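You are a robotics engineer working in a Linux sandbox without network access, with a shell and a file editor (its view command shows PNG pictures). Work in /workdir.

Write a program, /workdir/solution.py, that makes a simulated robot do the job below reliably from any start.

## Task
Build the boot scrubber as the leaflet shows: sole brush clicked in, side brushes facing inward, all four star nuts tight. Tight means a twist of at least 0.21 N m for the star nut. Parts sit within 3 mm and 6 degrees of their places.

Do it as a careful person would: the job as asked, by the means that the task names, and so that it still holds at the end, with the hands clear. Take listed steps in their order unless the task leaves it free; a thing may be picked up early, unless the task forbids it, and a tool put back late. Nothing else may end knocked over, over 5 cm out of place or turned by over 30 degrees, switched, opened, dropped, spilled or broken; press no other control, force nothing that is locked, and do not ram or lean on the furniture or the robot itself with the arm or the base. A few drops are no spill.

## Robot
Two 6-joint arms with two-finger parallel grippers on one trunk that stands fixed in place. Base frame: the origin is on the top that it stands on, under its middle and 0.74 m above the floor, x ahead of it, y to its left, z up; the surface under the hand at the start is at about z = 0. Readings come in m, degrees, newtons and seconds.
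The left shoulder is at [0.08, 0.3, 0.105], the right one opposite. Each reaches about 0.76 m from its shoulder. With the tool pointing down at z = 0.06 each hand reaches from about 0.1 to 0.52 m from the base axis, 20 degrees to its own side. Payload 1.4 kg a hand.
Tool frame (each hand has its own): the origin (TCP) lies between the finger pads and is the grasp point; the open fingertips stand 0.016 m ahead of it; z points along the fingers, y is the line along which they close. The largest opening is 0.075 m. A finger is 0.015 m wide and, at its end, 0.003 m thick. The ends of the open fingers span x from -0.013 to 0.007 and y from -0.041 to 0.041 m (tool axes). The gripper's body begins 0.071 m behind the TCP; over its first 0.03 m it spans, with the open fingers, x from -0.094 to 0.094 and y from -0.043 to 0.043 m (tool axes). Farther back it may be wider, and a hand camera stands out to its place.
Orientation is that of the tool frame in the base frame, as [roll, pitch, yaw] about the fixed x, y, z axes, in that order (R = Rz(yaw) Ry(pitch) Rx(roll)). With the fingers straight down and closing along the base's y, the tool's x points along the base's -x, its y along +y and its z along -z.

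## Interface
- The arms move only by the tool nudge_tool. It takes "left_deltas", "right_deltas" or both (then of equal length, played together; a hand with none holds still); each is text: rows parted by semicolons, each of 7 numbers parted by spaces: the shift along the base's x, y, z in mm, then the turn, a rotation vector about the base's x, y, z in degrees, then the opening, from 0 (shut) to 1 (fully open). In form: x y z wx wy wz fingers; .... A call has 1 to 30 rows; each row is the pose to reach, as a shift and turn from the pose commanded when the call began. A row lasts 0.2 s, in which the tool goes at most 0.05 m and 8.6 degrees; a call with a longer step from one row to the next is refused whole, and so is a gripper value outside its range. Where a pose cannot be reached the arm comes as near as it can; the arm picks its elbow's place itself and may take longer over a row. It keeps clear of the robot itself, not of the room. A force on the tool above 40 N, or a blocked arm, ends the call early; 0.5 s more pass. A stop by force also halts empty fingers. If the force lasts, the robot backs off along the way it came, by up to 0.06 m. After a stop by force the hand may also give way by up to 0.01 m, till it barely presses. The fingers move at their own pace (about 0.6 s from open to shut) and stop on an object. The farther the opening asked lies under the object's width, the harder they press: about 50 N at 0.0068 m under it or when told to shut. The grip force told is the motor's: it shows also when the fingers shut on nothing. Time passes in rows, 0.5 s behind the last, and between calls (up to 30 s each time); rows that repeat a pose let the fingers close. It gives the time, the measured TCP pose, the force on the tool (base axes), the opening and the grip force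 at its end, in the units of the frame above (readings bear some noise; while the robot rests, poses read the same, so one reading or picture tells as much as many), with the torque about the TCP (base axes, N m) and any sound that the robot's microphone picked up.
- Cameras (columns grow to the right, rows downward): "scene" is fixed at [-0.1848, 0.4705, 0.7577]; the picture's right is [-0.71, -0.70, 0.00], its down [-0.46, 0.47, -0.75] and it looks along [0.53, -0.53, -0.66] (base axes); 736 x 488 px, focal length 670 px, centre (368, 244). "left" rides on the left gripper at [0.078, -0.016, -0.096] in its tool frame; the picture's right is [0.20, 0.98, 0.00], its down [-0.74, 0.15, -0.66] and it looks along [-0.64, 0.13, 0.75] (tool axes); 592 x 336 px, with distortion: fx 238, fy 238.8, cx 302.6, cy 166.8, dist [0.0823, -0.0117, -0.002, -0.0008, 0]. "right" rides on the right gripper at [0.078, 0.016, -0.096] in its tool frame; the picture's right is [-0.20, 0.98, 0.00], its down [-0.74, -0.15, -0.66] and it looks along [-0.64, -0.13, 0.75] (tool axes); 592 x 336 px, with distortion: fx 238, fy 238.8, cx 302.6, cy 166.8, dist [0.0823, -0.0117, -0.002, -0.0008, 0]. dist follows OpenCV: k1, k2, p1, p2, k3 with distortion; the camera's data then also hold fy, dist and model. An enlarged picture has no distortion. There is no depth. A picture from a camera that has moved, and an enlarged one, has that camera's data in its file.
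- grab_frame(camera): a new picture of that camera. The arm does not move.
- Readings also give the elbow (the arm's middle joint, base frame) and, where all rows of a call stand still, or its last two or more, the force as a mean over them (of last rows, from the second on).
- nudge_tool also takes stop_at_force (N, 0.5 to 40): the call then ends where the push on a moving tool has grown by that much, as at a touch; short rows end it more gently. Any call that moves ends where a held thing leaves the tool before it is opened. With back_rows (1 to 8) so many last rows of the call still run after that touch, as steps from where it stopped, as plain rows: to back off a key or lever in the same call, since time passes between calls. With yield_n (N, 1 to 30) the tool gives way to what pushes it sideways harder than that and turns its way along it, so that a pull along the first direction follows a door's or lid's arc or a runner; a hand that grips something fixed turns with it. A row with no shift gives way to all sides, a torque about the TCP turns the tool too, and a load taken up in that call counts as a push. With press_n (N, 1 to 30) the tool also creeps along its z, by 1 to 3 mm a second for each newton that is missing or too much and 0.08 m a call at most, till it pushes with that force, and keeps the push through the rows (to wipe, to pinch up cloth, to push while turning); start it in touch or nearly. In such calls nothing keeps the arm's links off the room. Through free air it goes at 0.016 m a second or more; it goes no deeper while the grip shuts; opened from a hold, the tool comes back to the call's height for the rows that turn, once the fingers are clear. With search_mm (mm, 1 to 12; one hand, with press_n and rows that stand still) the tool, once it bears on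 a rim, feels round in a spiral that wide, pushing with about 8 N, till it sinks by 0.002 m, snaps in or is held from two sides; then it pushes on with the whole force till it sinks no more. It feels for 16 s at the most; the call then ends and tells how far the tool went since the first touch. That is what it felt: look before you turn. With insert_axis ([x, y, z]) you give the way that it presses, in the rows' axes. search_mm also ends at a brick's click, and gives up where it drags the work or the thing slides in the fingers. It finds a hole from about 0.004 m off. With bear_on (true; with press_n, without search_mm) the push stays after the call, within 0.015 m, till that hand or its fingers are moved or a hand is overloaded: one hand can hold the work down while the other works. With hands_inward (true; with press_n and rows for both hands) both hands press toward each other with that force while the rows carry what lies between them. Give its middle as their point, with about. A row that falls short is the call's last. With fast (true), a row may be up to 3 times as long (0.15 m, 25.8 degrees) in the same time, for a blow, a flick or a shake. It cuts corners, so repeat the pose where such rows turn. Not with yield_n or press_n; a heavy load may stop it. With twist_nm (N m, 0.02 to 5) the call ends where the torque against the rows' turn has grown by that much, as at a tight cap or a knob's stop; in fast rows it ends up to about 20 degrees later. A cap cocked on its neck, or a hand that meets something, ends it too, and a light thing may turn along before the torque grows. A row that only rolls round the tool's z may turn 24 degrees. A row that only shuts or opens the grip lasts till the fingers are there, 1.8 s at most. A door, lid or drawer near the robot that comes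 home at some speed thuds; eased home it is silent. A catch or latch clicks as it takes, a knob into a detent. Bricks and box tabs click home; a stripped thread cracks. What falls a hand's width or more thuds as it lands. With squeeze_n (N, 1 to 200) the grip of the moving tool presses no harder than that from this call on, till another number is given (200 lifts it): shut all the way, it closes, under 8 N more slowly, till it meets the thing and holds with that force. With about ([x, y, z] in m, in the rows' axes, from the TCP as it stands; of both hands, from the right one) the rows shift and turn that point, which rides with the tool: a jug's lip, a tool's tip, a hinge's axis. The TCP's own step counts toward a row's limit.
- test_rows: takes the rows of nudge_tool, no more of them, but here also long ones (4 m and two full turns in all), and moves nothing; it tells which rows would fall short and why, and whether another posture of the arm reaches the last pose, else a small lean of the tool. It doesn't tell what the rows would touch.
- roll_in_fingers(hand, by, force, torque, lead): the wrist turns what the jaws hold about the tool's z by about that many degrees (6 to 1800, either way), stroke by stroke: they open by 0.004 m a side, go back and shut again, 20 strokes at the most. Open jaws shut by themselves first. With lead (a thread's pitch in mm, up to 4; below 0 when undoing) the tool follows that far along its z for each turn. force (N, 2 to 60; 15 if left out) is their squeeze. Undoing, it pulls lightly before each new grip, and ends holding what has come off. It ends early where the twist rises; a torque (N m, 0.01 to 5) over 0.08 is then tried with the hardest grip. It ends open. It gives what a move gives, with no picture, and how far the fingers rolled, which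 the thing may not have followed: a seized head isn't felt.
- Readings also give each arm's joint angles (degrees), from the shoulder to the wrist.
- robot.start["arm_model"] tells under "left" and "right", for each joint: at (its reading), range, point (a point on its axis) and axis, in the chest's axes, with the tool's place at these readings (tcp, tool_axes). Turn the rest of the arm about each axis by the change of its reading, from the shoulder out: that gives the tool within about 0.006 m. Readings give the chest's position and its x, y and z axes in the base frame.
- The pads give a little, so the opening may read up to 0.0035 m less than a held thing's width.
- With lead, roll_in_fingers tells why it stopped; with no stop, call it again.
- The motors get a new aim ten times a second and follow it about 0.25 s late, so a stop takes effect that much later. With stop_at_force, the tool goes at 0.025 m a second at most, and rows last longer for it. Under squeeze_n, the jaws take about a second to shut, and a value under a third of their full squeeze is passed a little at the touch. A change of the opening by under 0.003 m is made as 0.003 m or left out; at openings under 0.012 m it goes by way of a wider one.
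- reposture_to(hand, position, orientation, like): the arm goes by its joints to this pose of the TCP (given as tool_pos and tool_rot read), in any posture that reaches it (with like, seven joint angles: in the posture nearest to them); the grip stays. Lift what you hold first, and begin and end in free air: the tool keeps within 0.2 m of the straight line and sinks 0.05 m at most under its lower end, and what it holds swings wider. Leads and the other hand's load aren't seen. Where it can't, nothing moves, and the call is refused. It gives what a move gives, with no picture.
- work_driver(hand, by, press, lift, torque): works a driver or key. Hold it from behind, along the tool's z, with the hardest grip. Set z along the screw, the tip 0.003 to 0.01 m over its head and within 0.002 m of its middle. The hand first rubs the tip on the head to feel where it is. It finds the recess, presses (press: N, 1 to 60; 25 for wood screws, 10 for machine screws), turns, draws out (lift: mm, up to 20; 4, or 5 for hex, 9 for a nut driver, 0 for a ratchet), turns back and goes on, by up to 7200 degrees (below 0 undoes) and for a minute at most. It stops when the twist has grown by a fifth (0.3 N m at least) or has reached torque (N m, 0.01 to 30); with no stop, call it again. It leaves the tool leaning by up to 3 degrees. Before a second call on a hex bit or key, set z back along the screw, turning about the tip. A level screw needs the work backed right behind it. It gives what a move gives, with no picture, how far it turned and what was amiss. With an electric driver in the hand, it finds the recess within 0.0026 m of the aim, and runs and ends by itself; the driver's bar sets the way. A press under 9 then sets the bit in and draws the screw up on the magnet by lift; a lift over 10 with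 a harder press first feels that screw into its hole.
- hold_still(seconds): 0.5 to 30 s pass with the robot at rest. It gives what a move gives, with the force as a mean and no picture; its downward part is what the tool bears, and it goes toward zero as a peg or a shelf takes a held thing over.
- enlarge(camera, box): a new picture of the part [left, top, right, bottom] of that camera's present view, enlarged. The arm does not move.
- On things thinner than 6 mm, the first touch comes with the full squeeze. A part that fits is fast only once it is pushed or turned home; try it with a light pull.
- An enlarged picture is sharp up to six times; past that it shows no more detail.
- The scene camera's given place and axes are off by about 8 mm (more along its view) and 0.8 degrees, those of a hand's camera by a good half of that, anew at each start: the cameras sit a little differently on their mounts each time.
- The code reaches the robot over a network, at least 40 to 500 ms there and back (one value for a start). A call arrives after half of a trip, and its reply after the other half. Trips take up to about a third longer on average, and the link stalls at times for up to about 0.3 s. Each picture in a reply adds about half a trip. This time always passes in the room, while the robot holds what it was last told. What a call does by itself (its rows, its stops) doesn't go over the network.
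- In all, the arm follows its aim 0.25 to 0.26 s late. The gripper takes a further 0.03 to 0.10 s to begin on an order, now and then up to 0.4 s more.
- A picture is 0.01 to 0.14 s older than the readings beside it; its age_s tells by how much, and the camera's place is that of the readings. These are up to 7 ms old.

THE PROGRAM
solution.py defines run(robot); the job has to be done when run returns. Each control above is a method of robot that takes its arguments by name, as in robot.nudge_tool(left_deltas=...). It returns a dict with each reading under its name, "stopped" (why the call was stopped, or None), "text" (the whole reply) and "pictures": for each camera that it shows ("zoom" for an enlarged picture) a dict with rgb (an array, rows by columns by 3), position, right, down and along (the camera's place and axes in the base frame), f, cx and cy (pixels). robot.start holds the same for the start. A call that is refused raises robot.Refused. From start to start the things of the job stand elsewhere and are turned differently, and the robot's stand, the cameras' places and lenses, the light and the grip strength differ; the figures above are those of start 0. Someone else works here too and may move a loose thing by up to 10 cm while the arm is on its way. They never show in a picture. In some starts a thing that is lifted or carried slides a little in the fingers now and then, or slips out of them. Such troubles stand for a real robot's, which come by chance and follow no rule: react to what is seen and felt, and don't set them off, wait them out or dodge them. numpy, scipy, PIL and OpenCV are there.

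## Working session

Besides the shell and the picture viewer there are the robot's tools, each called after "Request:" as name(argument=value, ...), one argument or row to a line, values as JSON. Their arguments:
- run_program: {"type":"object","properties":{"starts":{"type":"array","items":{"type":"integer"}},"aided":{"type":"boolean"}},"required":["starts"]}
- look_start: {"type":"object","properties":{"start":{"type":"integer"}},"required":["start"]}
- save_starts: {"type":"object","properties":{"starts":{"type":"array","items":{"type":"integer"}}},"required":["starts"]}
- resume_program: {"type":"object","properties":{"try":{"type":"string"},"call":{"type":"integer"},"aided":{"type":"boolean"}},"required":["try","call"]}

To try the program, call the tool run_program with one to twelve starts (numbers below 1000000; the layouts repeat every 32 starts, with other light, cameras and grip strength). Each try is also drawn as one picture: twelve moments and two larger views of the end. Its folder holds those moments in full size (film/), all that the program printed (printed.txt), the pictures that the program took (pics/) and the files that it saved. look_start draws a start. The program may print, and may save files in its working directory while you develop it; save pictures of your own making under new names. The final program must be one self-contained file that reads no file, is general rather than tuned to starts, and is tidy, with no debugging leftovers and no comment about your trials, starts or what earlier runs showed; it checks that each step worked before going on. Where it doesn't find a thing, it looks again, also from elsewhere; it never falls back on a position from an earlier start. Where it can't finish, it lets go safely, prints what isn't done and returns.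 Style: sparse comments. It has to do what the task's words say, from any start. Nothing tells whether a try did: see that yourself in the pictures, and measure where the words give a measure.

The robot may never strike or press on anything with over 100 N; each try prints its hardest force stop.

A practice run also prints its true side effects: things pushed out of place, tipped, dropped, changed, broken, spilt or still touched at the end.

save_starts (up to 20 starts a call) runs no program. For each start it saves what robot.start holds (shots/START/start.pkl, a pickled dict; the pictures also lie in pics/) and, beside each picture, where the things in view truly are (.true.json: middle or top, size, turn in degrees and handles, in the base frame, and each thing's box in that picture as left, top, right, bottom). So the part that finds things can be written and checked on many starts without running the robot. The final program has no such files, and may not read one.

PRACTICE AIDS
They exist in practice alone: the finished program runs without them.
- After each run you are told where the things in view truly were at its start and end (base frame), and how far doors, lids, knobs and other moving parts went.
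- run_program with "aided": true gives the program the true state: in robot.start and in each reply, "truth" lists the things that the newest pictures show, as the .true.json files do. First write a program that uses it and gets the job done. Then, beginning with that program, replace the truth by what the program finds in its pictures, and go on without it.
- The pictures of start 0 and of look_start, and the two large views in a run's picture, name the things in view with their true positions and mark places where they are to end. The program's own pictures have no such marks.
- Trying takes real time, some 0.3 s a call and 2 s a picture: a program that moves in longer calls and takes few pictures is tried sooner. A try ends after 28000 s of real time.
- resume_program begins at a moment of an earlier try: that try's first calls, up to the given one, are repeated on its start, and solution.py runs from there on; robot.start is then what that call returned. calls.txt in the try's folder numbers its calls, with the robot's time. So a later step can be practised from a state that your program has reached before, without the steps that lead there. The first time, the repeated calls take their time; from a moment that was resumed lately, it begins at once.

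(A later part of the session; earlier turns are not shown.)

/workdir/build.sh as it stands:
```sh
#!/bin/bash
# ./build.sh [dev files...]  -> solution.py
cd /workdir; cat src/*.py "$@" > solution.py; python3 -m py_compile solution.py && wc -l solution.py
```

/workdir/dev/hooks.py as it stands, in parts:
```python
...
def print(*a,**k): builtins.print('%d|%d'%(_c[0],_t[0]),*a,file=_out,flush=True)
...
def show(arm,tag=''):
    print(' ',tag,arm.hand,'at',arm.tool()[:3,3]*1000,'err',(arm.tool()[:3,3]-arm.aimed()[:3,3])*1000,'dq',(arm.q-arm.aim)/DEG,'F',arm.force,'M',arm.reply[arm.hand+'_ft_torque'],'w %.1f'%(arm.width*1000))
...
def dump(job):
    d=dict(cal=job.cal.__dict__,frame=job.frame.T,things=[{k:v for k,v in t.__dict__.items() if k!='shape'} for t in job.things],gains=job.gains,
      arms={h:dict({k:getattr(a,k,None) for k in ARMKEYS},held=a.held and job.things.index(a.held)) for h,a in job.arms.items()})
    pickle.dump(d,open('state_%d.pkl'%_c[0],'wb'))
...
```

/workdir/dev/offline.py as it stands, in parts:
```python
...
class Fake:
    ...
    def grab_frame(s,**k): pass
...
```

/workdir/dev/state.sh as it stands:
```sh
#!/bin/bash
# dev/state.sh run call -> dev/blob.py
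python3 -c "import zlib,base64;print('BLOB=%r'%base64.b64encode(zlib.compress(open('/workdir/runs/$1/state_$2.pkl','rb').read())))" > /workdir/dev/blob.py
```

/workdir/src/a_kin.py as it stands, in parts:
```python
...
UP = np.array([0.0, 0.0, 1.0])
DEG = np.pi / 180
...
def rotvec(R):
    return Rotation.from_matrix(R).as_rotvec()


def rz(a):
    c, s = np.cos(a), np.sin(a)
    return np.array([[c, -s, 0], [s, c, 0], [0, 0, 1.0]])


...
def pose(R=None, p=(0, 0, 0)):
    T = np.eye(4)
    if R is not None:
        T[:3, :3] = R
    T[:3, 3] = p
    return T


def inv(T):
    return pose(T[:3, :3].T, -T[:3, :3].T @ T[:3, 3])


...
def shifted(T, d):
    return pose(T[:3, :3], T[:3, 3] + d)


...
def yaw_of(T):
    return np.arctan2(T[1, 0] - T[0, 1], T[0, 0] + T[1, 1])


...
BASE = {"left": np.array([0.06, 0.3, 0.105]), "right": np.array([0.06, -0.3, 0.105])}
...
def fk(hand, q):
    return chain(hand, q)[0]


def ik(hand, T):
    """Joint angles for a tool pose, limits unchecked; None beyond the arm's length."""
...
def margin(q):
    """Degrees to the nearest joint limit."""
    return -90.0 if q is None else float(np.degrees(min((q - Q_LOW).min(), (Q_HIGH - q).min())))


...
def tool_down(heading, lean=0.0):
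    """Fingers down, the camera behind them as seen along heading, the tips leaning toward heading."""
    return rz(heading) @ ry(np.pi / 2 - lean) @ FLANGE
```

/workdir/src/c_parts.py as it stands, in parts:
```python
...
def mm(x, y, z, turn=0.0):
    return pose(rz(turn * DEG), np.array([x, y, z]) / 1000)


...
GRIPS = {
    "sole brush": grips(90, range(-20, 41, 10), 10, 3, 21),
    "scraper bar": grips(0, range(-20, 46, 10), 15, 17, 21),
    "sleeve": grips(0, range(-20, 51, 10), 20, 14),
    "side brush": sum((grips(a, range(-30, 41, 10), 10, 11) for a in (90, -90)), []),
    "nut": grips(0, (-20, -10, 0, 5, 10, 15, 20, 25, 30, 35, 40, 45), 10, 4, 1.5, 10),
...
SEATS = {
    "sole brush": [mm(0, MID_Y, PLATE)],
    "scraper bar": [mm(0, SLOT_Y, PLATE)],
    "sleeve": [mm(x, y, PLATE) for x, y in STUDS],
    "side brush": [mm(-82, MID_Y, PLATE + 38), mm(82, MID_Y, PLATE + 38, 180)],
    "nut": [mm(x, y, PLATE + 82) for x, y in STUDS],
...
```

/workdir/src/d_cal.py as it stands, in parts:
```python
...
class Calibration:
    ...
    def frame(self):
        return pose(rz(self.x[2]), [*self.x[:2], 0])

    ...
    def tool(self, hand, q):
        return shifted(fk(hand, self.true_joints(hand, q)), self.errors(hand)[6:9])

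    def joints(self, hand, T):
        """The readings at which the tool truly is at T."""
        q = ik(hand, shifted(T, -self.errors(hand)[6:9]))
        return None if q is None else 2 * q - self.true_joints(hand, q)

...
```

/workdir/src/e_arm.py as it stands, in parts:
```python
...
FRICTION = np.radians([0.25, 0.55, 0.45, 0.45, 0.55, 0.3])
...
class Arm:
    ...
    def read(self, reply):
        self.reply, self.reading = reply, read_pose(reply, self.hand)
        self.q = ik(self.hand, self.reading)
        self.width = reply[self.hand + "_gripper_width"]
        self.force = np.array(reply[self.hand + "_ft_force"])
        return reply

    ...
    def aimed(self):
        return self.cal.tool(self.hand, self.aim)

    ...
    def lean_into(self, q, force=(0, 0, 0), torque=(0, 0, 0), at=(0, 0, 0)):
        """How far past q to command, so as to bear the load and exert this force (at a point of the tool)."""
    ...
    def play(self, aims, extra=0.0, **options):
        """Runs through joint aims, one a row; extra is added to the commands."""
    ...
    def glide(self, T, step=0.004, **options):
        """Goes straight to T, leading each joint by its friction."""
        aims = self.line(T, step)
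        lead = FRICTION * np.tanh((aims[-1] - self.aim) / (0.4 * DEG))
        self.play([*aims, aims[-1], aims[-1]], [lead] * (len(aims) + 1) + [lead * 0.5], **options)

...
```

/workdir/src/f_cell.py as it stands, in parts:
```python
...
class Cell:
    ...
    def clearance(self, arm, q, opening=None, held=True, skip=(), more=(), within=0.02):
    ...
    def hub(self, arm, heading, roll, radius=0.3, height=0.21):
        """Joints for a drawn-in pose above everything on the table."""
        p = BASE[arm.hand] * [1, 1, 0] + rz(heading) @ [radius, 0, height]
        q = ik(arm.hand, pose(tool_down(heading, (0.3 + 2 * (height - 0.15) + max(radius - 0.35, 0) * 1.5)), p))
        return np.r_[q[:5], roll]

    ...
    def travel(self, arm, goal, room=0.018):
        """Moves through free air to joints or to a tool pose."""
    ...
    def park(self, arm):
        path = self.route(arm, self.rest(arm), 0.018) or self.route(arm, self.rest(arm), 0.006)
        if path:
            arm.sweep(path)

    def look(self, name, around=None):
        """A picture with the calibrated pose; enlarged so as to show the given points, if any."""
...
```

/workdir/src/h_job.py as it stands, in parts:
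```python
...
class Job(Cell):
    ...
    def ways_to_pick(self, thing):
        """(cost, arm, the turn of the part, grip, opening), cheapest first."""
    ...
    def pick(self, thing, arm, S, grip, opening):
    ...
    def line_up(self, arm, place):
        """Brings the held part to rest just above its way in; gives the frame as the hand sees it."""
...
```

```bash
cd /workdir && for s in 2 5 8; do echo == $s; grep -E "fingers|^[0-9|]+ cal " runs/017_start$s/out.txt | cut -c1-250; sed -n '/plan sole/,$p' runs/017_start$s/out.txt | grep -vE '^    |File' | cut -c1-190 | head -20; done; echo == 14; grep -E "fingers|^[0-9|]+ cal |plan|ENTER|WIGGLE|!|Failed|Error|held|push" runs/017_start14/out.txt | cut -c1-150
```

```text
== 2
3|3 fingers left sup 0.86 [-0.39  0.88  2.43 -0.08  0.15  0.02]
5|7 fingers right sup 0.96 [-7.44 -0.89  5.01  0.12 -0.19 -0.09]
23|35 cal left [ 0.    0.15  0.05  2.01 -0.54 -0.59  0.39 -0.01 -2.21 -0.01  0.1   0.51 -0.07  0.05  0.04  0.93  1.72] frame [209.97  91.26   4.53] cpu 1.5
38|67 cal right [ 0.14  0.27 -0.68 -1.07  0.46  2.66 -6.51 -1.52 -1.7   0.06  0.05  0.02 -0.06  0.01 -0.01  0.45  1.08] frame [216.94  93.25   4.75] cpu 1.5
39|74 plan sole brush [252. 313.  23.] (np.float64(6.4), 'left', 'lean 0', 0.075) cpu 0.1
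41|78   grip left at [207.02 304.24  79.44] err [0.18 0.02 1.94] dq [ 0.43  0.32 -0.59  0.59 -0.47  0.42] F [0.1 0.4 1.4] M [-0.02, 0.0, -0.01] w 75.0
42|78  thing sole brush sup 0.54 108 x [-2.97 -5.07 -0.28 -0.02 -0.01 -0.08] sd [0.6  0.35 1.13]
43|82   settle left at [225.69 310.78  61.89] err [-0.17 -0.2  -0.34] dq [ 0.01 -0.07  0.12 -0.1  -0.07  0.01] F [-0.2  0.   0.1] M [0.01, 0.03, 0.02] w 75.0
44|85   glide left at [224.95 311.5   16.36] err [-0.88  0.52 -0.87] dq [ 0.21  0.16  0.14 -0.05 -0.    0.02] F [ 0.4 -0.2 -0.2] M [0.02, 0.02, 0.0] w 75.0
45|87   grip left at [224.75 310.92  16.26] err [-1.09 -0.05 -0.96] dq [ 0.1   0.1   0.21 -0.08 -0.11  0.1 ] F [-0.6  0.   0.2] M [0.01, 0.02, 0.02] w 53.6
46|90   glide left at [226.   310.85  43.89] err [ 0.17 -0.12 -1.33] dq [ 0.06  0.29  0.12 -0.27 -0.09 -0.04] F [ 0.5  0.3 -1.1] M [0.01, 0.06, 0.0] w 53.6
46|90 Traceback (most recent call last):
<run_path>.Failed: the left arm can't reach there

== 5
3|4 fingers left sup 0.89 [-4.15 -0.65  8.28  0.03 -0.03  0.03]
5|8 fingers right sup 0.94 [ 4.33 -3.35  2.45 -0.    0.28  0.1 ]
23|44 cal left [ 0.77 -0.11 -0.19  2.6  -0.3  -1.41  7.84 -0.91 -3.05  0.    0.02 -0.13 -0.02  0.05  0.04  1.15  1.61] frame [247.28 100.72 -91.82] cpu 1.4
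38|77 cal right [ 0.8   0.28  0.49 -0.1  -2.44 -0.91  0.71  0.42 -0.58  0.09  0.11  0.73 -0.14  0.05  0.01  0.17  1.96] frame [249.1   99.3  -91.99] cpu 1.5
40|86 plan sole brush [245. 324.  23.] (np.float64(6.4), 'left', 'lean 0', 0.075) cpu 0.0
42|90   grip left at [198.46 319.16  78.96] err [-0.72 -0.83  1.46] dq [ 0.54  0.21 -0.39  0.61 -0.59 -0.28] F [-0.3  0.   1.2] M [-0.05, 0.01, -0.01] w 75.1
43|90  thing sole brush sup 0.52 108 x [ 0.81 -2.24 -0.   -0.01  0.   -0.28] sd [0.94 0.38 1.18]
44|95   settle left at [220.98 321.24  62.07] err [-0.93 -0.02 -0.43] dq [-0.03  0.    0.14  0.05  0.1  -0.12] F [-0.9 -0.2 -0.4] M [0.0, -0.02, 0.02] w 75.1
45|97    ! left hand out of reach, approached as far as the arm can row 6 (row 6: the arm would meet the robot's body; short by 0.005 m and 0.0 degrees)
45|97   glide left at [219.95 321.13  43.95] err [-1.95 -0.14 26.45] dq [-0.04 -2.47 -4.51  7.34  0.11 -0.13] F [-0.9 -0.1  0.9] M [-0.02, 0.0, -0.04] w 75.1
46|99   grip left at [220.05 320.94  43.95] err [-1.85 -0.32 26.45] dq [-0.1  -2.45 -4.52  7.34  0.11 -0.19] F [-0.4  0.7  3.4] M [-0.11, -0.03, 0.01] w 49.6
47|102   glide left at [223.09 321.37  70.01] err [ 1.19  0.11 24.51] dq [-0.06 -1.14 -4.91  6.04  0.08 -0.16] F [ 0.4 -0.1 -3.3] M [0.03, 0.02, -0.01] w 49.6
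48|105    ! left hand out of reach, approached as far as the arm can row 6 (row 6: joint 4 at its end (1 is at the shoulder); short by 0.009 m and 0.0 degrees)
49|106    ! left hand out of reach, approached as far as the arm can row 2 (row 2: joint 4 at its end (1 is at the shoulder); short by 0.006 m and 1.0 degrees)
51|112    ! stopped stopped in row 5 (left hand): the force on the tool passed its limit at 50 N (the readings are from after the stop); the commanded pose is now the measured one
51|112 Traceback (most recent call last):
<run_path>.Failed: stopped in row 5 (left hand): the force on the tool passed its limit at 50 N (the readings are from after the stop); the commanded pose is now the measured one

== 8
3|3 fingers left sup 0.96 [-1.35  2.22 -0.34  0.03 -0.09 -0.11]
5|7 fingers right sup 0.91 [-0.78  4.19  1.03  0.37  0.13 -0.39]
23|35 cal left [-0.23  0.33 -0.64  1.18  1.17  2.17  7.6  -0.46 -0.68 -0.11  0.03  0.07 -0.05  0.02  0.07  1.38  1.28] frame [301.17 -63.29  12.63] cpu 1.4
38|63 cal right [-0.5  -0.08 -0.96  1.06  0.67  3.2   3.56  0.46 -4.18  0.15  0.13  0.64 -0.18  0.05 -0.02  1.29  1.25] frame [300.94 -62.65  12.71] cpu 1.5
39|67 plan sole brush [300. 354.  23.] (np.float64(4.3), 'left', 'lean 30', 0.075) cpu 0.1
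41|73   grip left at [246.85 406.6   62.38] err [-1.78  1.23  3.86] dq [ 0.38 -0.49 -0.59  0.96  0.26 -0.27] F [-0.1  0.6  0.5] M [0.0, 0.06, 0.01] w 75.1
42|73  thing sole brush sup 0.01 110 x [ 0.09  0.   -0.    0.    0.    0.01] sd [3.88 8.   1.49]
42|73 Traceback (most recent call last):
<run_path>.Failed: the sole brush isn't where it was

== 14
3|3 fingers left sup 0.84 [ 2.02 -2.87  3.42 -0.14  0.23  0.21]
5|6 fingers right sup 0.96 [ 2.4  -2.21 -4.32  0.75 -0.12 -0.31]
23|34 cal left [ 0.41  0.09 -0.55  0.1  -1.82 -0.55 -3.13  1.35 -1.71  0.05  0.11  0.5  -0.12  0.07  0.03  0.53  1.39] frame [255.74  69.48  93.39] cp
38|63 cal right [ 0.59 -0.4  -0.78  1.83 -2.8   1.54  1.68 -0.01 -5.27  0.12  0.11 -0.14 -0.15  0.09  0.03  1.46  1.41] frame [256.44  68.09  93.27] c
39|69 plan sole brush [300. 324.  23.] (np.float64(4.3), 'left', 'lean 20', 0.075) cpu 0.1
51|100  held sup 0.71 66 x [-0.15  0.89 -1.57 -0.85  0.01 -0.08] sd [0.29 0.3  1.17 0.77 0.27 0.23]
53|104  held sup 0.70 66 x [-0.15  0.84 -1.64 -0.93  0.01 -0.08] sd [0.29 0.3  1.17 0.78 0.27 0.23]
55|107  held sup 0.69 66 x [-0.15  0.82 -1.59 -0.9   0.01 -0.08] sd [0.29 0.31 1.21 0.82 0.27 0.23]
57|110 ENTER sole brush 0 depth 2.4
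58|112   push 5 left at [219.16  64.57  37.19] err [-0.07 -1.37  2.43] dq [-0.2  -0.15 -0.42  0.36  0.09 -0.09] F [-1.3  0.7  3.7] M [-0.04, 0.02, 0.0
59|114   push 10 left at [218.86  64.67  36.8 ] err [-0.37 -1.27  2.04] dq [-0.19 -0.13 -0.35  0.33  0.   -0.09] F [0.6 0.  7.5] M [-0.05, -0.05, 0.0]
60|115   push 14 left at [218.55  64.87  36.21] err [-0.67 -1.07  1.45] dq [-0.17 -0.11 -0.24  0.24 -0.09 -0.09] F [ 0.5 -1.2 12.3] M [0.04, -0.08, 0.
61|117   push 18 left at [218.25  64.97  35.82] err [-0.98 -0.97  1.06] dq [-0.15 -0.11 -0.15  0.17 -0.2   0.02] F [-1.3 -0.7 15. ] M [-0.08, 0.05, -0
62|118   push 22 left at [217.85  65.17  35.73] err [-1.38 -0.77  0.97] dq [-0.15 -0.14 -0.11  0.21 -0.28  0.01] F [ 0.   0.6 19.4] M [-0.13, 0.08, 0.
63|120   push 26 left at [216.94  66.17  34.02] err [-2.29  0.23 -0.73] dq [-0.21  0.1   0.02  0.3  -0.26 -0.11] F [ 0.2 -0.4 21.4] M [0.06, 0.09, 0.0
64|122   push 0 left at [219.26  64.27  37.79] err [ 0.03 -1.67  3.03] dq [-0.22 -0.31 -0.38  0.29  0.1  -0.13] F [-2.3  0.6 -1.5] M [-0.04, 0.06, 0.0
68|124 plan scraper bar [469.  357.   31.5] (np.float64(2.0), 'left', 'lean 20', 0.029) cpu 0.0
82|161  held sup 0.75 80 x [-0.83  0.18  1.43  0.01 -0.38 -0.06] sd [1.51 0.31 2.68 0.24 1.36 0.25]
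84|164  held sup 0.72 80 x [-0.88  0.17  1.23  0.01 -0.28 -0.07] sd [1.51 0.3  2.6  0.23 1.33 0.25]
86|168  held sup 0.73 80 x [-0.9   0.18  1.1   0.03 -0.21 -0.06] sd [1.51 0.31 2.6  0.24 1.33 0.25]
88|171 ENTER scraper bar 0 depth 6.2
91|176   push 5 left at [348.1   93.6   56.28] err [-0.37  0.48  3.35] dq [-0.07 -0.33 -0.37  0.65  0.22 -0.08] F [-0.2  0.6  0.4] M [0.19, 0.05, -0.0
92|177   push 0 left at [348.4   93.3   56.68] err [-0.06  0.18  3.75] dq [-0.07 -0.38 -0.38  0.56  0.21 -0.12] F [-0.6  1.3 -4. ] M [0.05, 0.04, -0.0
96|180 plan sleeve [402. 430.  19.] (np.float64(1.9), 'left', 'lean 30', 0.041999999999999996) cpu 0.5
108|209  held sup 0.76 80 x [ 0.4   0.63 -0.08  0.05  0.89  0.  ] sd [0.97 0.22 0.39 0.25 0.7  0.28]
111|213  held sup 0.77 81 x [0.17 0.54 0.05 0.01 0.75 0.  ] sd [0.91 0.2  0.35 0.25 0.67 0.28]
114|216  held sup 0.72 82 x [-1.21  0.43  0.45  0.03  1.01  0.  ] sd [1.12 0.21 0.39 0.24 0.7  0.28]
119|226  held sup 0.75 81 x [-0.21  0.51  0.16  0.01  0.85  0.  ] sd [1.04 0.21 0.38 0.25 0.69 0.28]
121|229 ENTER sleeve 0 depth 9.1
124|238   push 5 left at [184.18 -31.23  48.33] err [-0.59  0.18  2.14] dq [-0.14 -0.39 -0.05  0.24  0.21 -0.26] F [-1.  -0.8  5.8] M [0.05, 0.03, 0.0
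125|239   push 0 left at [184.48 -31.73  49.13] err [-0.29 -0.32  2.94] dq [-0.14 -0.49 -0.05  0.13  0.24 -0.3 ] F [-0.2 -0.5 -0.4] M [0.0, 0.01, 0.02
129|242 plan sleeve [563. 426.  19.] (np.float64(2.0), 'left', 'lean 30', 0.041999999999999996) cpu 0.3
140|269  held sup 0.83 79 x [ 1.08  0.57 -0.41  0.05  0.82  0.  ] sd [0.78 0.18 0.38 0.24 0.87 0.28]
143|273  held sup 0.81 79 x [ 1.17  0.56 -0.41  0.06  0.68  0.  ] sd [0.83 0.17 0.4  0.24 0.89 0.28]
145|276 ENTER sleeve 0 depth 10.2
148|285   push 5 left at [306.18 -24.55  49.01] err [-1.13 -0.74  0.65] dq [-0.25 -0.09 -0.03  0.08  0.17 -0.08] F [-0.8 -0.7  5. ] M [0.05, 0.03, -0.
149|286   push 0 left at [307.09 -24.46  49.9 ] err [-0.22 -0.65  1.55] dq [-0.15 -0.2  -0.03 -0.    0.19 -0.07] F [-0.1  1.1 -0.6] M [0.0, 0.02, 0.0]
153|289 plan sleeve [414. 184.  19.] (np.float64(2.0), 'left', 'lean 30', 0.041999999999999996) cpu 0.7
164|312  held sup 0.84 82 x [ 0.73  0.61 -0.27  0.05  1.01 -0.  ] sd [0.72 0.16 0.33 0.24 0.76 0.28]
167|316  held sup 0.85 81 x [ 0.8   0.6  -0.27  0.03  0.94 -0.  ] sd [0.69 0.16 0.32 0.24 0.74 0.28]
169|319 ENTER sleeve 0 depth 8.7
172|328   push 5 left at [296.25 167.5   46.73] err [ 0.09 -0.03  0.63] dq [ 0.03 -0.09 -0.07  0.1  -0.05  0.03] F [ 1.6 -1.4  1.9] M [0.08, 0.05, 0.0
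173|329   push 0 left at [296.85 166.91  47.32] err [ 0.68 -0.63  1.22] dq [-0.09 -0.1  -0.13 -0.03  0.07  0.02] F [ 0.   0.1 -0.1] M [-0.03, -0.01, 0
177|332 plan side brush [229. 440.  22.] (np.float64(1.7), 'left', 'lean 10', 0.075) cpu 0.0
187|355  held sup 0.85 143 x [-0.11  0.1   0.55 -0.88 -0.03  0.03] sd [0.27 0.42 0.36 0.24 0.27 0.14]
189|359  held sup 0.87 143 x [-0.1   0.05  0.56 -0.91 -0.03  0.02] sd [0.27 0.41 0.36 0.23 0.27 0.14]
191|363 ENTER side brush 0 depth 9.6
194|369   push 5 left at [235.08 149.94  80.48] err [-0.28 -0.64  0.76] dq [-0.18 -0.02 -0.16  0.16  0.05 -0.2 ] F [ 0.1 -1.5 -0.7] M [0.01, -0.02, -0
195|371   push 0 left at [234.86 149.25  80.88] err [-0.49 -1.33  1.15] dq [-0.39 -0.04 -0.23  0.2   0.13 -0.3 ] F [ 0.1  0.3 -1.7] M [-0.01, 0.02, 0.
199|373 plan side brush [ 238. -238.   22.] (np.float64(1.9), 'right', 'lean 10', 0.075) cpu 0.0
210|401  held sup 0.85 143 x [ 0.14 -0.4  -0.52 -0.03  0.03 -0.02] sd [0.28 0.34 0.32 0.2  0.27 0.15]
212|405 ENTER side brush 0 depth 10.8
215|411   push 5 right at [245.19 -14.51  79.5 ] err [-0.08 -0.34  0.25] dq [ 0.03 -0.01 -0.05  0.13 -0.11  0.04] F [0.3 1.9 1.5] M [-0.05, 0.2, -0.04
216|413   push 0 right at [244.79 -13.91  80.18] err [-0.48  0.26  0.93] dq [ 0.08 -0.11 -0.06  0.1   0.01  0.08] F [ 0.1 -0.8 -2.3] M [0.02, -0.02, 0
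```

View /workdir/runs/017_start5/film.png

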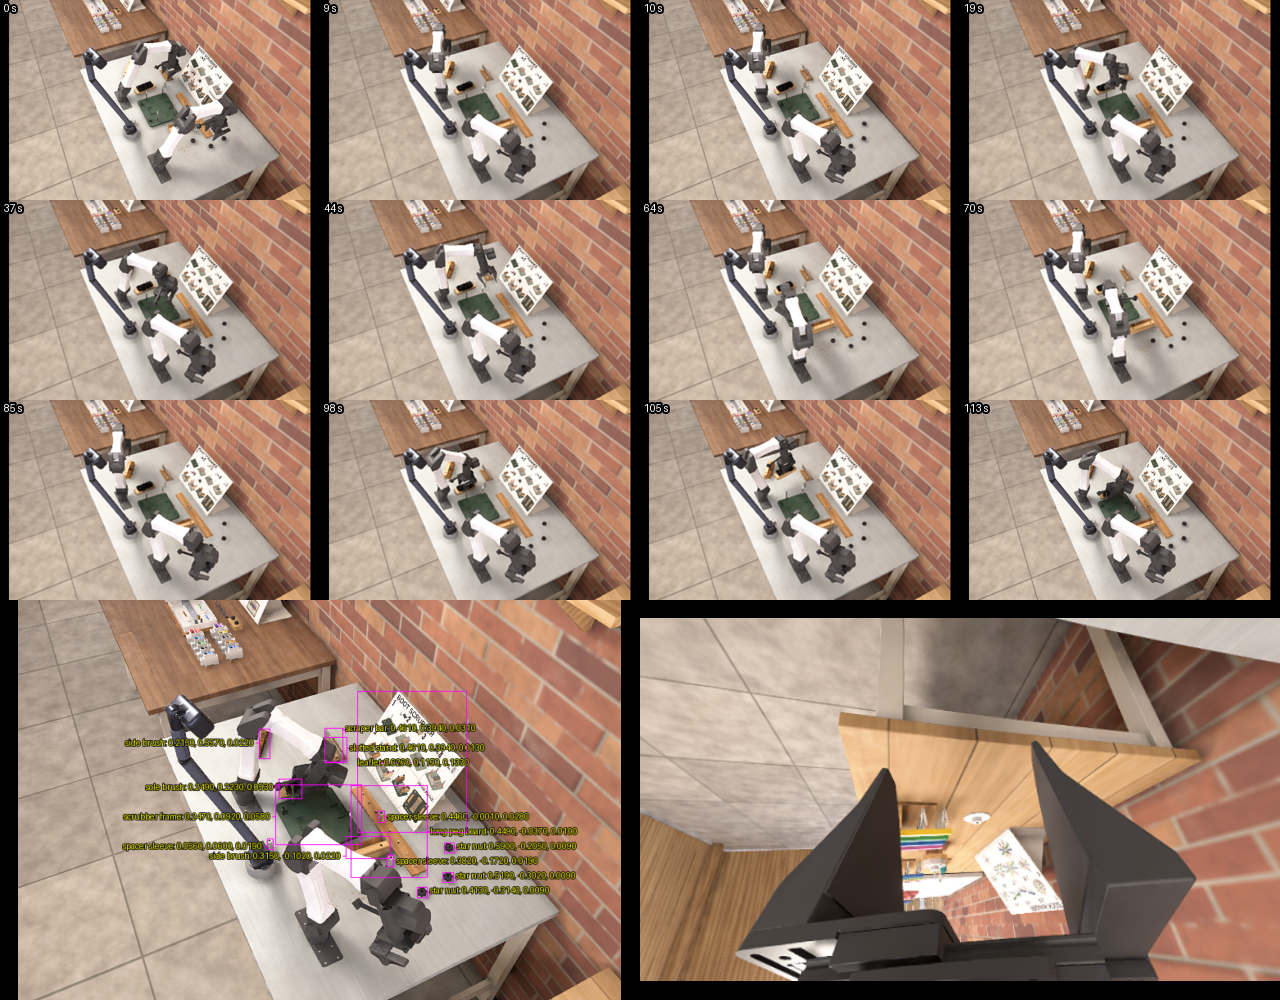

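```bash
cd /workdir
ls runs/017_start14/*.pkl; dev/state.sh 017_start14 220; cat > dev/y3.py <<'E'
def turn_rows(arm,at,psis,z=0,force=0,**o):
    aims=np.array([arm.joints(shifted(at(p),UP*zz)) for p,zz in zip(psis,np.broadcast_to(z,len(psis)))])
    v=np.diff(np.vstack([arm.aim,aims]),axis=0)
    extra=np.array([FRICTION*np.tanh(d/(.3*DEG))+arm.lean_into(q,-UP*force) for q,d in zip(aims,v)])
    arm.play(aims,extra,**o)
def span(job,arm,at,opening):
    ok=[]
    for k in range(36):
        T=at(k*10*DEG);q=job.cal.joints(arm.hand,shifted(T,UP*.02));q0=job.cal.joints(arm.hand,T)
        ok.append(min(margin(q),margin(q0))>3 and job.clearance(arm,q0,opening,False)>.002)
    best=(0,0)
    for k in range(36):
        n=0
        while n<36 and ok[(k+n)%36]: n+=1
        best=max(best,(n-1,k))
    return best[0]*10*DEG,best[1]*10*DEG
def nut_truth(job):
    job.robot.grab_frame(camera='right');print('TRUTH',[(t['centre'],t['yaw'],t['tilt'],t['foot_top_z'],[ (k,v) for k,v in t.items() if k not in('name','centre','yaw','tilt','foot_top_z','box','size')]) for t in job.robot.truth if t['name']=='star nut' and t['centre'][2]>.05])
def resumed(job):
    arm=job.arms['right'];thing=min([t for t in job.things if t.kind=='nut'],key=lambda t:t.T[0,3])
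    k=int(np.argmin([(job.frame.T@S)[1,3] for S in SEATS['nut']]));seat=SEATS['nut'][k]
    for g,_ in GRIPS['nut']: print('lean %.0f'%(np.arcsin(-g[2,0])/DEG),np.array(span(job,arm,lambda p:job.frame.T@seat@pose(rz(p))@g,.045))/DEG)
    _,arm,S,grip,opening=[w for w in job.ways_to_pick(thing) if w[1] is arm and abs(np.arcsin(-w[3][2,0])/DEG-10)<1][0]
    job.pick(thing,arm,S,grip,opening)
    L,a=span(job,arm,lambda p:job.frame.T@seat@pose(rz(p))@grip,.045);L=min(L,200*DEG)
    F=job.line_up(arm,seat@pose(rz(a+L)));H=inv(arm.in_hand);at=lambda p:F@seat@pose(rz(p))@H
    height=lambda:(arm.tool()[2,3]-at(0)[2,3])*1000
    for z in(.020,.016,.013,.010):
        arm.glide(shifted(at(a+L),UP*z),.002);print('z',z,'%.1f'%height());job.look('right')
    dump(job);nut_truth(job)
    for p in np.arange(a+L,a+20*DEG,-40*DEG):
        turn_rows(arm,at,p-np.r_[8,16,24,32,40,40]*DEG,.012);show(arm,'turn');print('h %.1f'%height())
    dump(job);nut_truth(job)
    arm.glide(shifted(arm.aimed(),UP*.012));print('pull h %.1f'%height());nut_truth(job)
E
./build.sh dev/hooks.py dev/blob.py dev/y3.py
```

```text
runs/017_start14/state_129.pkl
runs/017_start14/state_153.pkl
runs/017_start14/state_177.pkl
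runs/017_start14/state_199.pkl
runs/017_start14/state_220.pkl
runs/017_start14/state_68.pkl
runs/017_start14/state_96.pkl
1324 solution.py
```

Request:
resume_program(
  try="017_start14",
  call=220,
  aided=true,
)

```text
start 14: the program ran to its end; ended at 468 s after 36 calls; force stops 0; side effects: bs knob2 is still touched; picture: runs/018_start14/film.png
truly, at the start (base frame, m): scrubber frame middle [0.258, 0.071, 0.058], turned 94.0 degrees; side brush middle [0.229, 0.44, 0.022], turned -95.0 degrees; side brush middle [0.238, -0.238, 0.022], turned 155.0 degrees; scraper bar middle [0.469, 0.357, 0.031], turned -91.0 degrees; spacer sleeve middle [0.402, 0.43, 0.019], turned 60.0 degrees; spacer sleeve middle [0.563, 0.426, 0.019], turned -16.0 degrees; spacer sleeve middle [0.414, 0.184, 0.019], turned 104.0 degrees; spacer sleeve middle [0.421, -0.142, 0.019], turned -28.0 degrees; sole brush middle [0.3, 0.324, 0.023], turned -108.0 degrees; star nut middle [0.537, -0.328, 0.009], turned -113.0 degrees; star nut middle [0.554, 0.215, 0.009], turned -108.0 degrees; star nut middle [0.371, -0.286, 0.009], turned -1.0 degrees; star nut middle [0.437, -0.198, 0.009], turned 0.0 degrees; slotted stand middle [0.469, 0.357, 0.013], turned -91.0 degrees; long peg board middle [0.5, -0.04, 0.01], turned -90.0 degrees; leaflet middle [0.691, 0.087, 0.133], turned -91.0 degrees
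truly, at the end (base frame, m): scrubber frame middle [0.258, 0.071, 0.058], turned 93.0 degrees; side brush middle [0.239, 0.152, 0.073], turned -86.0 degrees; side brush middle [0.249, -0.011, 0.076], turned 93.0 degrees; scraper bar middle [0.352, 0.076, 0.039], turned 94.0 degrees; spacer sleeve middle [0.188, -0.029, 0.035], turned -47.0 degrees; spacer sleeve middle [0.421, -0.142, 0.019], turned -28.0 degrees; sole brush middle [0.244, 0.07, 0.04], turned -86.0 degrees; star nut middle [0.537, -0.328, 0.009], turned -113.0 degrees; star nut middle [0.554, 0.215, 0.009], turned -108.0 degrees; star nut middle [0.188, -0.029, 0.114], turned -31.0 degrees; star nut middle [0.437, -0.198, 0.009], turned 0.0 degrees; long peg board middle [0.5, -0.04, 0.01], turned -90.0 degrees; slotted stand middle [0.469, 0.357, 0.013], turned -91.0 degrees
```

```bash
cd /workdir; cut -c1-200 runs/018_start14/out.txt; ls runs/018_start14 runs/018_start14/o; tail -3 runs/018_start14/calls.txt
```

```text
4|417 lean -20 [40. 60.]
4|417 lean -10 [ 30. 240.]
4|417 lean 0 [240. 210.]
4|417 lean 5 [230. 220.]
4|417 lean 10 [220. 220.]
4|417 lean 15 [210. 230.]
4|417 lean 20 [200. 230.]
4|417 lean 25 [180. 240.]
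4|417 lean 30 [180. 240.]
4|417 lean 35 [170. 250.]
4|417 lean 40 [160. 250.]
4|417 lean 45 [160. 250.]
6|422   grip right at [ 357.58 -287.64   77.39] err [ 0.24 -1.88 -1.19] dq [-0.12  0.85 -0.67  0.67 -0.48  0.2 ] F [ 2.  -0.1  0.4] M [0.01, 0.01, -0.03] w 53.5
7|422  thing nut sup 0.58 156 x [ -4.38  -4.49  -0.79   0.01   0.   -13.08] sd [0.49 0.11 0.69]
9|429   settle right at [ 355.52 -287.34   62.46] err [-0.31  0.4  -0.56] dq [ 0.11  0.08  0.04  0.01 -0.04 -0.08] F [ 0.8 -0.4 -0.2] M [0.03, 0.03, 0.0] w 53.5
10|432   glide right at [ 362.81 -289.02   20.28] err [-0.6   0.61  1.57] dq [ 0.17 -0.3  -0.03  0.27 -0.1   0.07] F [-1.2 -0.1  0.6] M [0.03, 0.02, -0.05] w 53.5
11|433   grip right at [ 363.7  -289.2    20.15] err [0.3  0.43 1.45] dq [ 0.09 -0.21 -0.1   0.14 -0.03  0.08] F [-0.2  0.5  1. ] M [0.01, -0.06, -0.03] w 28.0
12|436   glide right at [ 362.96 -288.83   43.92] err [-0.45  0.8  -2.79] dq [ 0.23  0.23  0.39 -0.44 -0.16  0.14] F [ 0.6  0.4 -0.9] M [0.0, 0.0, 0.03] w 28.0
14|445   settle right at [187.53 -31.95 146.89] err [-0.6   0.58 -1.05] dq [ 0.04  0.39 -0.2   0.2   0.19 -0.06] F [0.2 0.8 0.1] M [0.0, 0.0, 0.04] w 28.0
15|445  frame right sup 0.44 98 x [-0.25  0.94  0.03  0.01 -0.01  0.14] sd [0.61 0.54 0.51] 
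16|445  held sup 0.51 125 x [ 0.5   0.06 -0.57 -0.01  0.31  0.  ] sd [1.19 0.23 0.92 0.28 1.02 0.28]
17|449   settle right at [188.64 -33.38 148.45] err [ 0.42 -0.21 -0.06] dq [-0.13  0.21 -0.22  0.29  0.07 -0.35] F [0.2 0.1 0. ] M [0.01, 0.0, 0.02] w 28.0
18|449  frame right sup 0.45 99 x [-0.12  0.13 -0.    0.01 -0.01  0.02] sd [0.58 0.53 0.5 ] 
19|449  held sup 0.51 126 x [ 0.25  0.07 -0.38 -0.01  0.45  0.  ] sd [1.24 0.24 0.95 0.28 1.01 0.28]
20|452   glide right at [188.87 -33.29 138.07] err [ 0.7  -0.07 -0.23] dq [-0.09  0.45 -0.44  0.43 -0.07 -0.04] F [1.1 1.1 0.8] M [0.02, 0.01, -0.01] w 28.0
20|452 z 0.02 19.8
22|453   glide right at [189.08 -33.55 133.48] err [ 0.91 -0.34 -0.82] dq [-0.15  0.5  -0.37  0.41 -0.07 -0.12] F [1.5 1.  0.7] M [-0.06, 0.01, 0.0] w 28.0
22|453 z 0.016 15.2
24|455   glide right at [189.19 -33.63 130.18] err [ 1.02 -0.41 -1.12] dq [-0.17  0.5  -0.29  0.35 -0.07 -0.15] F [0.6 0.5 0.4] M [-0.04, 0.0, 0.0] w 28.0
24|455 z 0.013 11.9
26|456   glide right at [189.98 -33.51 127.99] err [ 1.81 -0.29 -0.31] dq [-0.25  0.51 -0.49  0.43 -0.17 -0.1 ] F [-0.3  1.3  0.1] M [-0.01, 0.0, -0.05] w 28.0
26|456 z 0.01 9.7
28|456 TRUTH [([0.188, -0.029, 0.114], 167.0, 0, [0.105, 0.124], [])]
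29|458   turn right at [187.58 -35.36 127.69] err [ 1.09 -0.47 -2.61] dq [-0.16  0.81 -0.29  0.48  0.04 -0.89] F [ 2.4  1.  -0.4] M [-0.16, 0.2, 0.05] w 28.0
29|458 h 9.4
30|460   turn right at [184.55 -35.45 127.65] err [ 0.42 -0.35 -2.65] dq [-0.15  0.87 -0.35  0.49  0.31 -0.91] F [2.5 1.8 0.1] M [-0.09, 0.29, 0.0] w 28.0
30|460 h 9.3
31|462   turn right at [182.09 -33.46 127.62] err [-0.1   0.27 -2.68] dq [-0.08  0.83 -0.28  0.23  0.42 -0.96] F [ 1.5  0.9 -0.5] M [0.06, 0.07, 0.05] w 28.0
31|462 h 9.3
32|464   turn right at [181.39 -31.12 127.13] err [-0.18  0.32 -3.16] dq [ 0.14  0.35  0.33 -0.42 -0.08 -0.57] F [-0.2 -1.1 -1.7] M [-0.02, 0.06, 0.01] w 28.0
32|464 h 8.8
33|466   turn right at [182.65 -29.56 127.09] err [ 0.07 -0.27 -3.21] dq [-0.02  0.3   0.4  -0.44 -0.09 -0.87] F [ 0.1 -0.8 -4.8] M [-0.09, 0.2, 0.05] w 28.0
33|466 h 8.8
34|466 TRUTH [([0.188, -0.029, 0.114], -31.0, 0, [0.105, 0.123], [])]
35|468   glide right at [182.54 -30.08 127.76] err [ -0.04  -0.79 -14.53] dq [-0.04  1.16  2.03 -1.67 -0.11 -0.81] F [ -0.5  -2.  -11.9] M [0.23, 0.01, 0.03] w 28.0
35|468 pull h 9.5
36|468 TRUTH [([0.188, -0.029, 0.114], -31.0, 0, [0.105, 0.123], [])]
runs/018_start14:
calls.txt
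film
film.png
o
out.txt
pics
printed.txt
solution.py
state_27.pkl
state_33.pkl

runs/018_start14/o:
007_nut.jpg
015_frame.jpg
016_held.jpg
018_frame.jpg
019_held.jpg
254 466.3 s grab_frame
255 468.1 s nudge_tool
256 468.2 s grab_frame
```

```bash
cd /workdir
dev/state.sh 018_start14 33; python3 - <<'E'
s=open('/workdir/dev/y3.py').read()
s=s[:s.index('def resumed')]+'''def resumed(job):
    arm=job.arms['right'];thing=arm.held;F=job.frame.T
    k=int(np.argmin([(job.frame.T@S)[1,3] for S in SEATS['nut']]));seat=SEATS['nut'][k]
    H=inv(arm.in_hand);at=lambda p:F@seat@pose(rz(p))@H
    L,a=200*DEG,220*DEG;height=lambda:(arm.tool()[2,3]-at(0)[2,3])*1000;z=.0088;arm.held=None
    for stroke in range(16):
        arm.grip(.044)
        turn_rows(arm,at,np.r_[np.linspace(a,a+L,27),a+L,a+L],z);arm.grip(0);nut_truth(job);dump(job)
        if z>.0025:
            turn_rows(arm,at,np.r_[np.linspace(a+L,a,27),a,a],z);show(arm,'turn');print('h %.1f'%height());z-=.0007
        else:
          for p in np.arange(a+L,a+5*DEG,-10*DEG):
            turn_rows(arm,at,p-np.r_[3,6,10,10]*DEG,z);lag=yaw_of(arm.tool()@inv(arm.aimed()))/DEG
            print('psi %.0f lag %.1f Mz %.2f h %.1f w %.1f'%(p/DEG-10,lag,arm.reply['right_ft_torque'][2],height(),arm.width*1000),arm.force)
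          z=max(z-.0007,.001)
'''
open('/workdir/dev/y3.py','w').write(s)
E
./build.sh dev/hooks.py dev/blob.py dev/y3.py
```

```text
1323 solution.py
```

Request:
resume_program(
  try="018_start14",
  call=253,
  aided=true,
)

```text
start 14: the program ran to its end; ended at 831 s after 198 calls; force stops 0; side effects: bs knob2 is still touched; picture: runs/019_start14/film.png
truly, at the start (base frame, m): scrubber frame middle [0.258, 0.071, 0.058], turned 94.0 degrees; side brush middle [0.229, 0.44, 0.022], turned -95.0 degrees; side brush middle [0.238, -0.238, 0.022], turned 155.0 degrees; scraper bar middle [0.469, 0.357, 0.031], turned -91.0 degrees; spacer sleeve middle [0.402, 0.43, 0.019], turned 60.0 degrees; spacer sleeve middle [0.563, 0.426, 0.019], turned -16.0 degrees; spacer sleeve middle [0.414, 0.184, 0.019], turned 104.0 degrees; spacer sleeve middle [0.421, -0.142, 0.019], turned -28.0 degrees; sole brush middle [0.3, 0.324, 0.023], turned -108.0 degrees; star nut middle [0.537, -0.328, 0.009], turned -113.0 degrees; star nut middle [0.554, 0.215, 0.009], turned -108.0 degrees; star nut middle [0.371, -0.286, 0.009], turned -1.0 degrees; star nut middle [0.437, -0.198, 0.009], turned 0.0 degrees; slotted stand middle [0.469, 0.357, 0.013], turned -91.0 degrees; long peg board middle [0.5, -0.04, 0.01], turned -90.0 degrees; leaflet middle [0.691, 0.087, 0.133], turned -91.0 degrees
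truly, at the end (base frame, m): scrubber frame middle [0.258, 0.071, 0.058], turned 93.0 degrees; side brush middle [0.239, 0.152, 0.073], turned -86.0 degrees; side brush middle [0.249, -0.012, 0.076], turned 93.0 degrees; scraper bar middle [0.352, 0.076, 0.039], turned 93.0 degrees; spacer sleeve middle [0.188, -0.029, 0.035], turned -48.0 degrees; spacer sleeve middle [0.421, -0.142, 0.019], turned -28.0 degrees; sole brush middle [0.244, 0.07, 0.04], turned -87.0 degrees; star nut middle [0.537, -0.328, 0.009], turned -113.0 degrees; star nut middle [0.554, 0.215, 0.009], turned -108.0 degrees; star nut middle [0.188, -0.029, 0.107], turned 92.0 degrees; star nut middle [0.437, -0.198, 0.009], turned 0.0 degrees; long peg board middle [0.5, -0.04, 0.01], turned -90.0 degrees; slotted stand middle [0.469, 0.357, 0.013], turned -91.0 degrees
```

```bash
cd /workdir && grep -E "TRUTH|!|\| *[0-9]+ h |Error|Failed| h [0-9.]+$" runs/019_start14/out.txt | cut -c1-130; grep -E "psi" runs/019_start14/out.txt | awk '{printf "%s:%s/%s/%s ", $3,$5,$7,$11; if($3<=221) print ""}'
```

```text
8|475 TRUTH [([0.188, -0.029, 0.114], -31.0, 0, [0.105, 0.123], [])]
9|482 h 8.2
13|490 TRUTH [([0.188, -0.029, 0.113], 129.0, 0, [0.104, 0.122], [])]
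14|497 h 7.6
18|505 TRUTH [([0.188, -0.029, 0.112], -68.0, 0, [0.103, 0.121], [])]
19|511 h 6.9
23|520 TRUTH [([0.188, -0.029, 0.112], 92.0, 0, [0.103, 0.121], [])]
24|526 h 6.2
28|534 TRUTH [([0.188, -0.029, 0.111], -106.0, 0, [0.102, 0.12], [])]
29|541 h 5.2
33|549 TRUTH [([0.188, -0.029, 0.11], 57.0, 0, [0.101, 0.119], [])]
34|556 h 4.8
38|564 TRUTH [([0.188, -0.029, 0.11], -142.0, 0, [0.101, 0.119], [])]
39|570 h 3.7
43|579 TRUTH [([0.188, -0.029, 0.109], 21.0, 0, [0.1, 0.118], [])]
44|585 h 3.4
48|594 TRUTH [([0.188, -0.029, 0.108], -178.0, 0, [0.099, 0.117], [])]
49|600 h 2.9
53|608 TRUTH [([0.188, -0.029, 0.108], -17.0, 0, [0.099, 0.117], [])]
54|615 h 1.7
58|623 TRUTH [([0.188, -0.029, 0.107], 148.0, 0, [0.098, 0.116], [])]
82|659 TRUTH [([0.188, -0.029, 0.107], 117.0, 0, [0.098, 0.116], [])]
106|695 TRUTH [([0.188, -0.029, 0.107], 110.0, 0, [0.098, 0.116], [])]
130|731 TRUTH [([0.188, -0.029, 0.107], 104.0, 0, [0.098, 0.116], [])]
154|767 TRUTH [([0.188, -0.029, 0.107], 99.0, 0, [0.098, 0.116], [])]
178|803 TRUTH [([0.188, -0.029, 0.107], 95.0, 0, [0.098, 0.116], [])]
410:2.6/0.34/28.5 400:3.3/0.42/28.5 390:2.5/0.16/28.5 380:2.9/0.33/28.0 370:4.8/0.59/28.0 360:4.9/0.56/28.5 350:3.2/0.36/28.5 340:2.8/0.28/28.0 330:4.5/0.39/28.5 320:3.3/0.41/28.8 310:2.6/0.22/28.0 300:4.7/0.51/28.3 290:3.3/0.39/28.5 280:2.5/0.27/28.0 270:4.5/0.47/28.3 260:3.2/0.44/28.5 250:2.4/0.25/28.0 240:4.4/0.67/28.0 230:3.4/0.51/28.8 220:2.0/0.20/28.3 
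410:3.2/0.37/28.8 400:1.7/0.13/28.3 390:4.4/0.56/28.0 380:4.0/0.46/28.5 370:2.8/0.24/28.3 360:4.4/0.52/28.0 350:4.3/0.51/28.5 340:2.5/0.26/28.5 330:4.2/0.46/28.0 320:4.3/0.56/28.5 310:2.7/0.25/28.5 300:3.7/0.49/28.0 290:4.6/0.57/28.5 280:2.5/0.31/28.5 270:3.3/0.53/28.0 260:3.8/0.57/28.5 250:2.8/0.35/28.5 240:3.2/0.40/28.0 230:4.5/0.59/28.5 220:3.4/0.37/28.8 
410:4.3/0.59/28.5 400:3.2/0.42/28.5 390:2.5/0.22/28.0 380:5.0/0.61/28.3 370:3.7/0.42/28.8 360:2.2/0.21/28.0 350:5.0/0.67/28.0 340:3.9/0.44/28.8 330:2.1/0.15/28.0 320:5.1/0.72/28.0 310:3.6/0.44/28.8 300:1.7/0.07/28.0 290:4.7/0.64/28.0 280:3.5/0.45/28.5 270:1.7/0.13/28.3 260:4.3/0.54/28.0 250:3.6/0.42/28.5 240:1.8/0.10/28.3 230:4.1/0.59/28.0 220:3.9/0.50/28.5 
410:3.3/0.41/28.0 400:3.5/0.49/28.5 390:2.6/0.15/28.5 380:3.8/0.40/28.0 370:4.6/0.53/28.5 360:2.7/0.29/28.5 350:3.4/0.40/28.0 340:4.7/0.57/28.5 330:2.9/0.25/28.5 320:3.3/0.36/28.0 310:4.5/0.60/28.5 300:3.0/0.35/28.5 290:3.0/0.34/28.0 280:4.7/0.61/28.5 270:2.8/0.34/28.5 260:2.9/0.33/28.0 250:4.2/0.67/28.5 240:3.1/0.34/28.5 230:2.8/0.39/28.0 220:4.6/0.61/28.3 
410:2.3/0.29/28.0 400:4.0/0.34/28.3 390:3.4/0.38/28.5 380:2.3/0.20/28.0 370:4.8/0.54/28.3 360:3.5/0.36/28.8 350:2.5/0.20/28.0 340:4.9/0.57/28.0 330:3.7/0.42/28.8 320:2.0/0.15/28.0 310:4.8/0.59/28.0 300:3.6/0.41/28.8 290:1.9/0.19/28.0 280:4.4/0.58/28.0 270:3.3/0.50/28.5 260:1.8/0.20/28.3 250:4.4/0.58/28.0 240:3.6/0.55/28.5 230:2.0/0.21/28.3 220:4.2/0.54/28.0 
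410:1.7/0.17/28.3 400:3.8/0.50/28.0 390:3.7/0.40/28.5 380:2.3/0.21/28.3 370:4.1/0.43/28.0 360:4.1/0.50/28.5 350:2.5/0.15/28.5 340:3.8/0.46/28.0 330:4.5/0.57/28.5 320:2.4/0.25/28.5 310:3.7/0.40/28.0 300:4.2/0.59/28.5 290:2.4/0.25/28.5 280:3.3/0.35/28.0 270:4.0/0.52/28.5 260:2.6/0.32/28.5 250:3.4/0.47/27.8 240:3.8/0.59/28.5 230:2.5/0.34/28.5 220:3.2/0.43/28.0 
```

```bash
cd /workdir
cat > dev/y4.py <<'E'
def work(job):
    job.frame.T=mm(2000,0,0)
    for arm in job.arms.values(): job.park(arm)
    arm=job.arms['left'];out=[];rng=np.random.default_rng(0)
    def probe(qs,tag):
        R,p=arm.sent[:3,:3],arm.sent[:3,3]
        Ts=[fk('left',q) for q in qs]
        text=";".join(" ".join("%.3f"%v for v in [*(T[:3,3]-p)*1000,*rotvec(T[:3,:3]@R.T)/DEG,1]) for T in Ts)
        try: r=job.robot.r.test_rows(left_deltas=text)
        except Exception as e: print(e);return
        out.append((tag,np.array(qs),r['text']));pickle.dump(out,open('probe.pkl','wb'))
    job.travel(arm,job.hub(arm,0,0,.32,.15))
    for k in range(150):
        lean=rng.uniform(-25,45)*DEG;z=rng.choice([.018,.03,.06,.1,.14]);head=rng.uniform(-115,115)*DEG
        qs=[ik('left',pose(tool_down(head,lean),[.06+r,.3,z])) for r in np.linspace(.3,.1,26)]
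        qs=[q for q in qs if margin(q)>1]
        if len(qs)>5: probe(qs,'base')
    job.travel(arm,job.hub(arm,-1.2,0,.3,.15))
    for k in range(80):
        lean=rng.uniform(-10,45)*DEG;z=rng.choice([.02,.03,.06,.12,.18]);head=rng.uniform(-100,100)*DEG;r=rng.uniform(.22,.45)
        qs=[ik('left',pose(tool_down(a+head,lean),BASE['left']*[1,1,0]+rz(a)@[r,0,z])) for a in np.linspace(-1.1,-1.9,28)]
        qs=[q for q in qs if margin(q)>1]
        if len(qs)>5: probe(qs,'pole')
E
./build.sh dev/hooks.py dev/y4.py
```

```text
1312 solution.py
```

Request:
run_program(
  starts=[5],
)

```text
start 5: the program ran to its end; ended at 106 s after 217 calls; force stops 0; side effects: none; picture: runs/020_start5/film.png
truly, at the start (base frame, m): scrubber frame middle [0.248, 0.101, 0.058], turned -92.0 degrees; side brush middle [0.215, 0.557, 0.022], turned -35.0 degrees; side brush middle [0.315, -0.102, 0.022], turned 86.0 degrees; scraper bar middle [0.461, 0.394, 0.031], turned -93.0 degrees; spacer sleeve middle [0.393, 0.284, 0.019], turned -145.0 degrees; spacer sleeve middle [0.056, 0.06, 0.019], turned -167.0 degrees; spacer sleeve middle [0.382, -0.172, 0.019], turned -101.0 degrees; sole brush middle [0.245, 0.324, 0.023], turned 95.0 degrees; star nut middle [0.519, -0.302, 0.009], turned 40.0 degrees; star nut middle [0.333, -0.231, 0.009], turned -74.0 degrees; star nut middle [0.413, -0.314, 0.009], turned 96.0 degrees; slotted stand middle [0.461, 0.394, 0.013], turned -93.0 degrees; leaflet middle [0.626, 0.115, 0.133], turned -91.0 degrees; long peg board middle [0.449, -0.037, 0.01], turned -90.0 degrees
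truly, at the end (base frame, m): scrubber frame middle [0.248, 0.101, 0.058], turned -92.0 degrees; side brush middle [0.215, 0.557, 0.022], turned -35.0 degrees; side brush middle [0.315, -0.102, 0.022], turned 86.0 degrees; scraper bar middle [0.461, 0.394, 0.031], turned -93.0 degrees; spacer sleeve middle [0.446, -0.001, 0.028], turned 68.0 degrees; spacer sleeve middle [0.393, 0.284, 0.019], turned -145.0 degrees; spacer sleeve middle [0.056, 0.06, 0.019], turned -167.0 degrees; spacer sleeve middle [0.382, -0.172, 0.019], turned -101.0 degrees; sole brush middle [0.245, 0.324, 0.023], turned 95.0 degrees; star nut middle [0.519, -0.302, 0.009], turned 40.0 degrees; star nut middle [0.59, -0.205, 0.009], turned -98.0 degrees; star nut middle [0.413, -0.314, 0.009], turned 96.0 degrees; long peg board middle [0.449, -0.037, 0.01], turned -90.0 degrees
```

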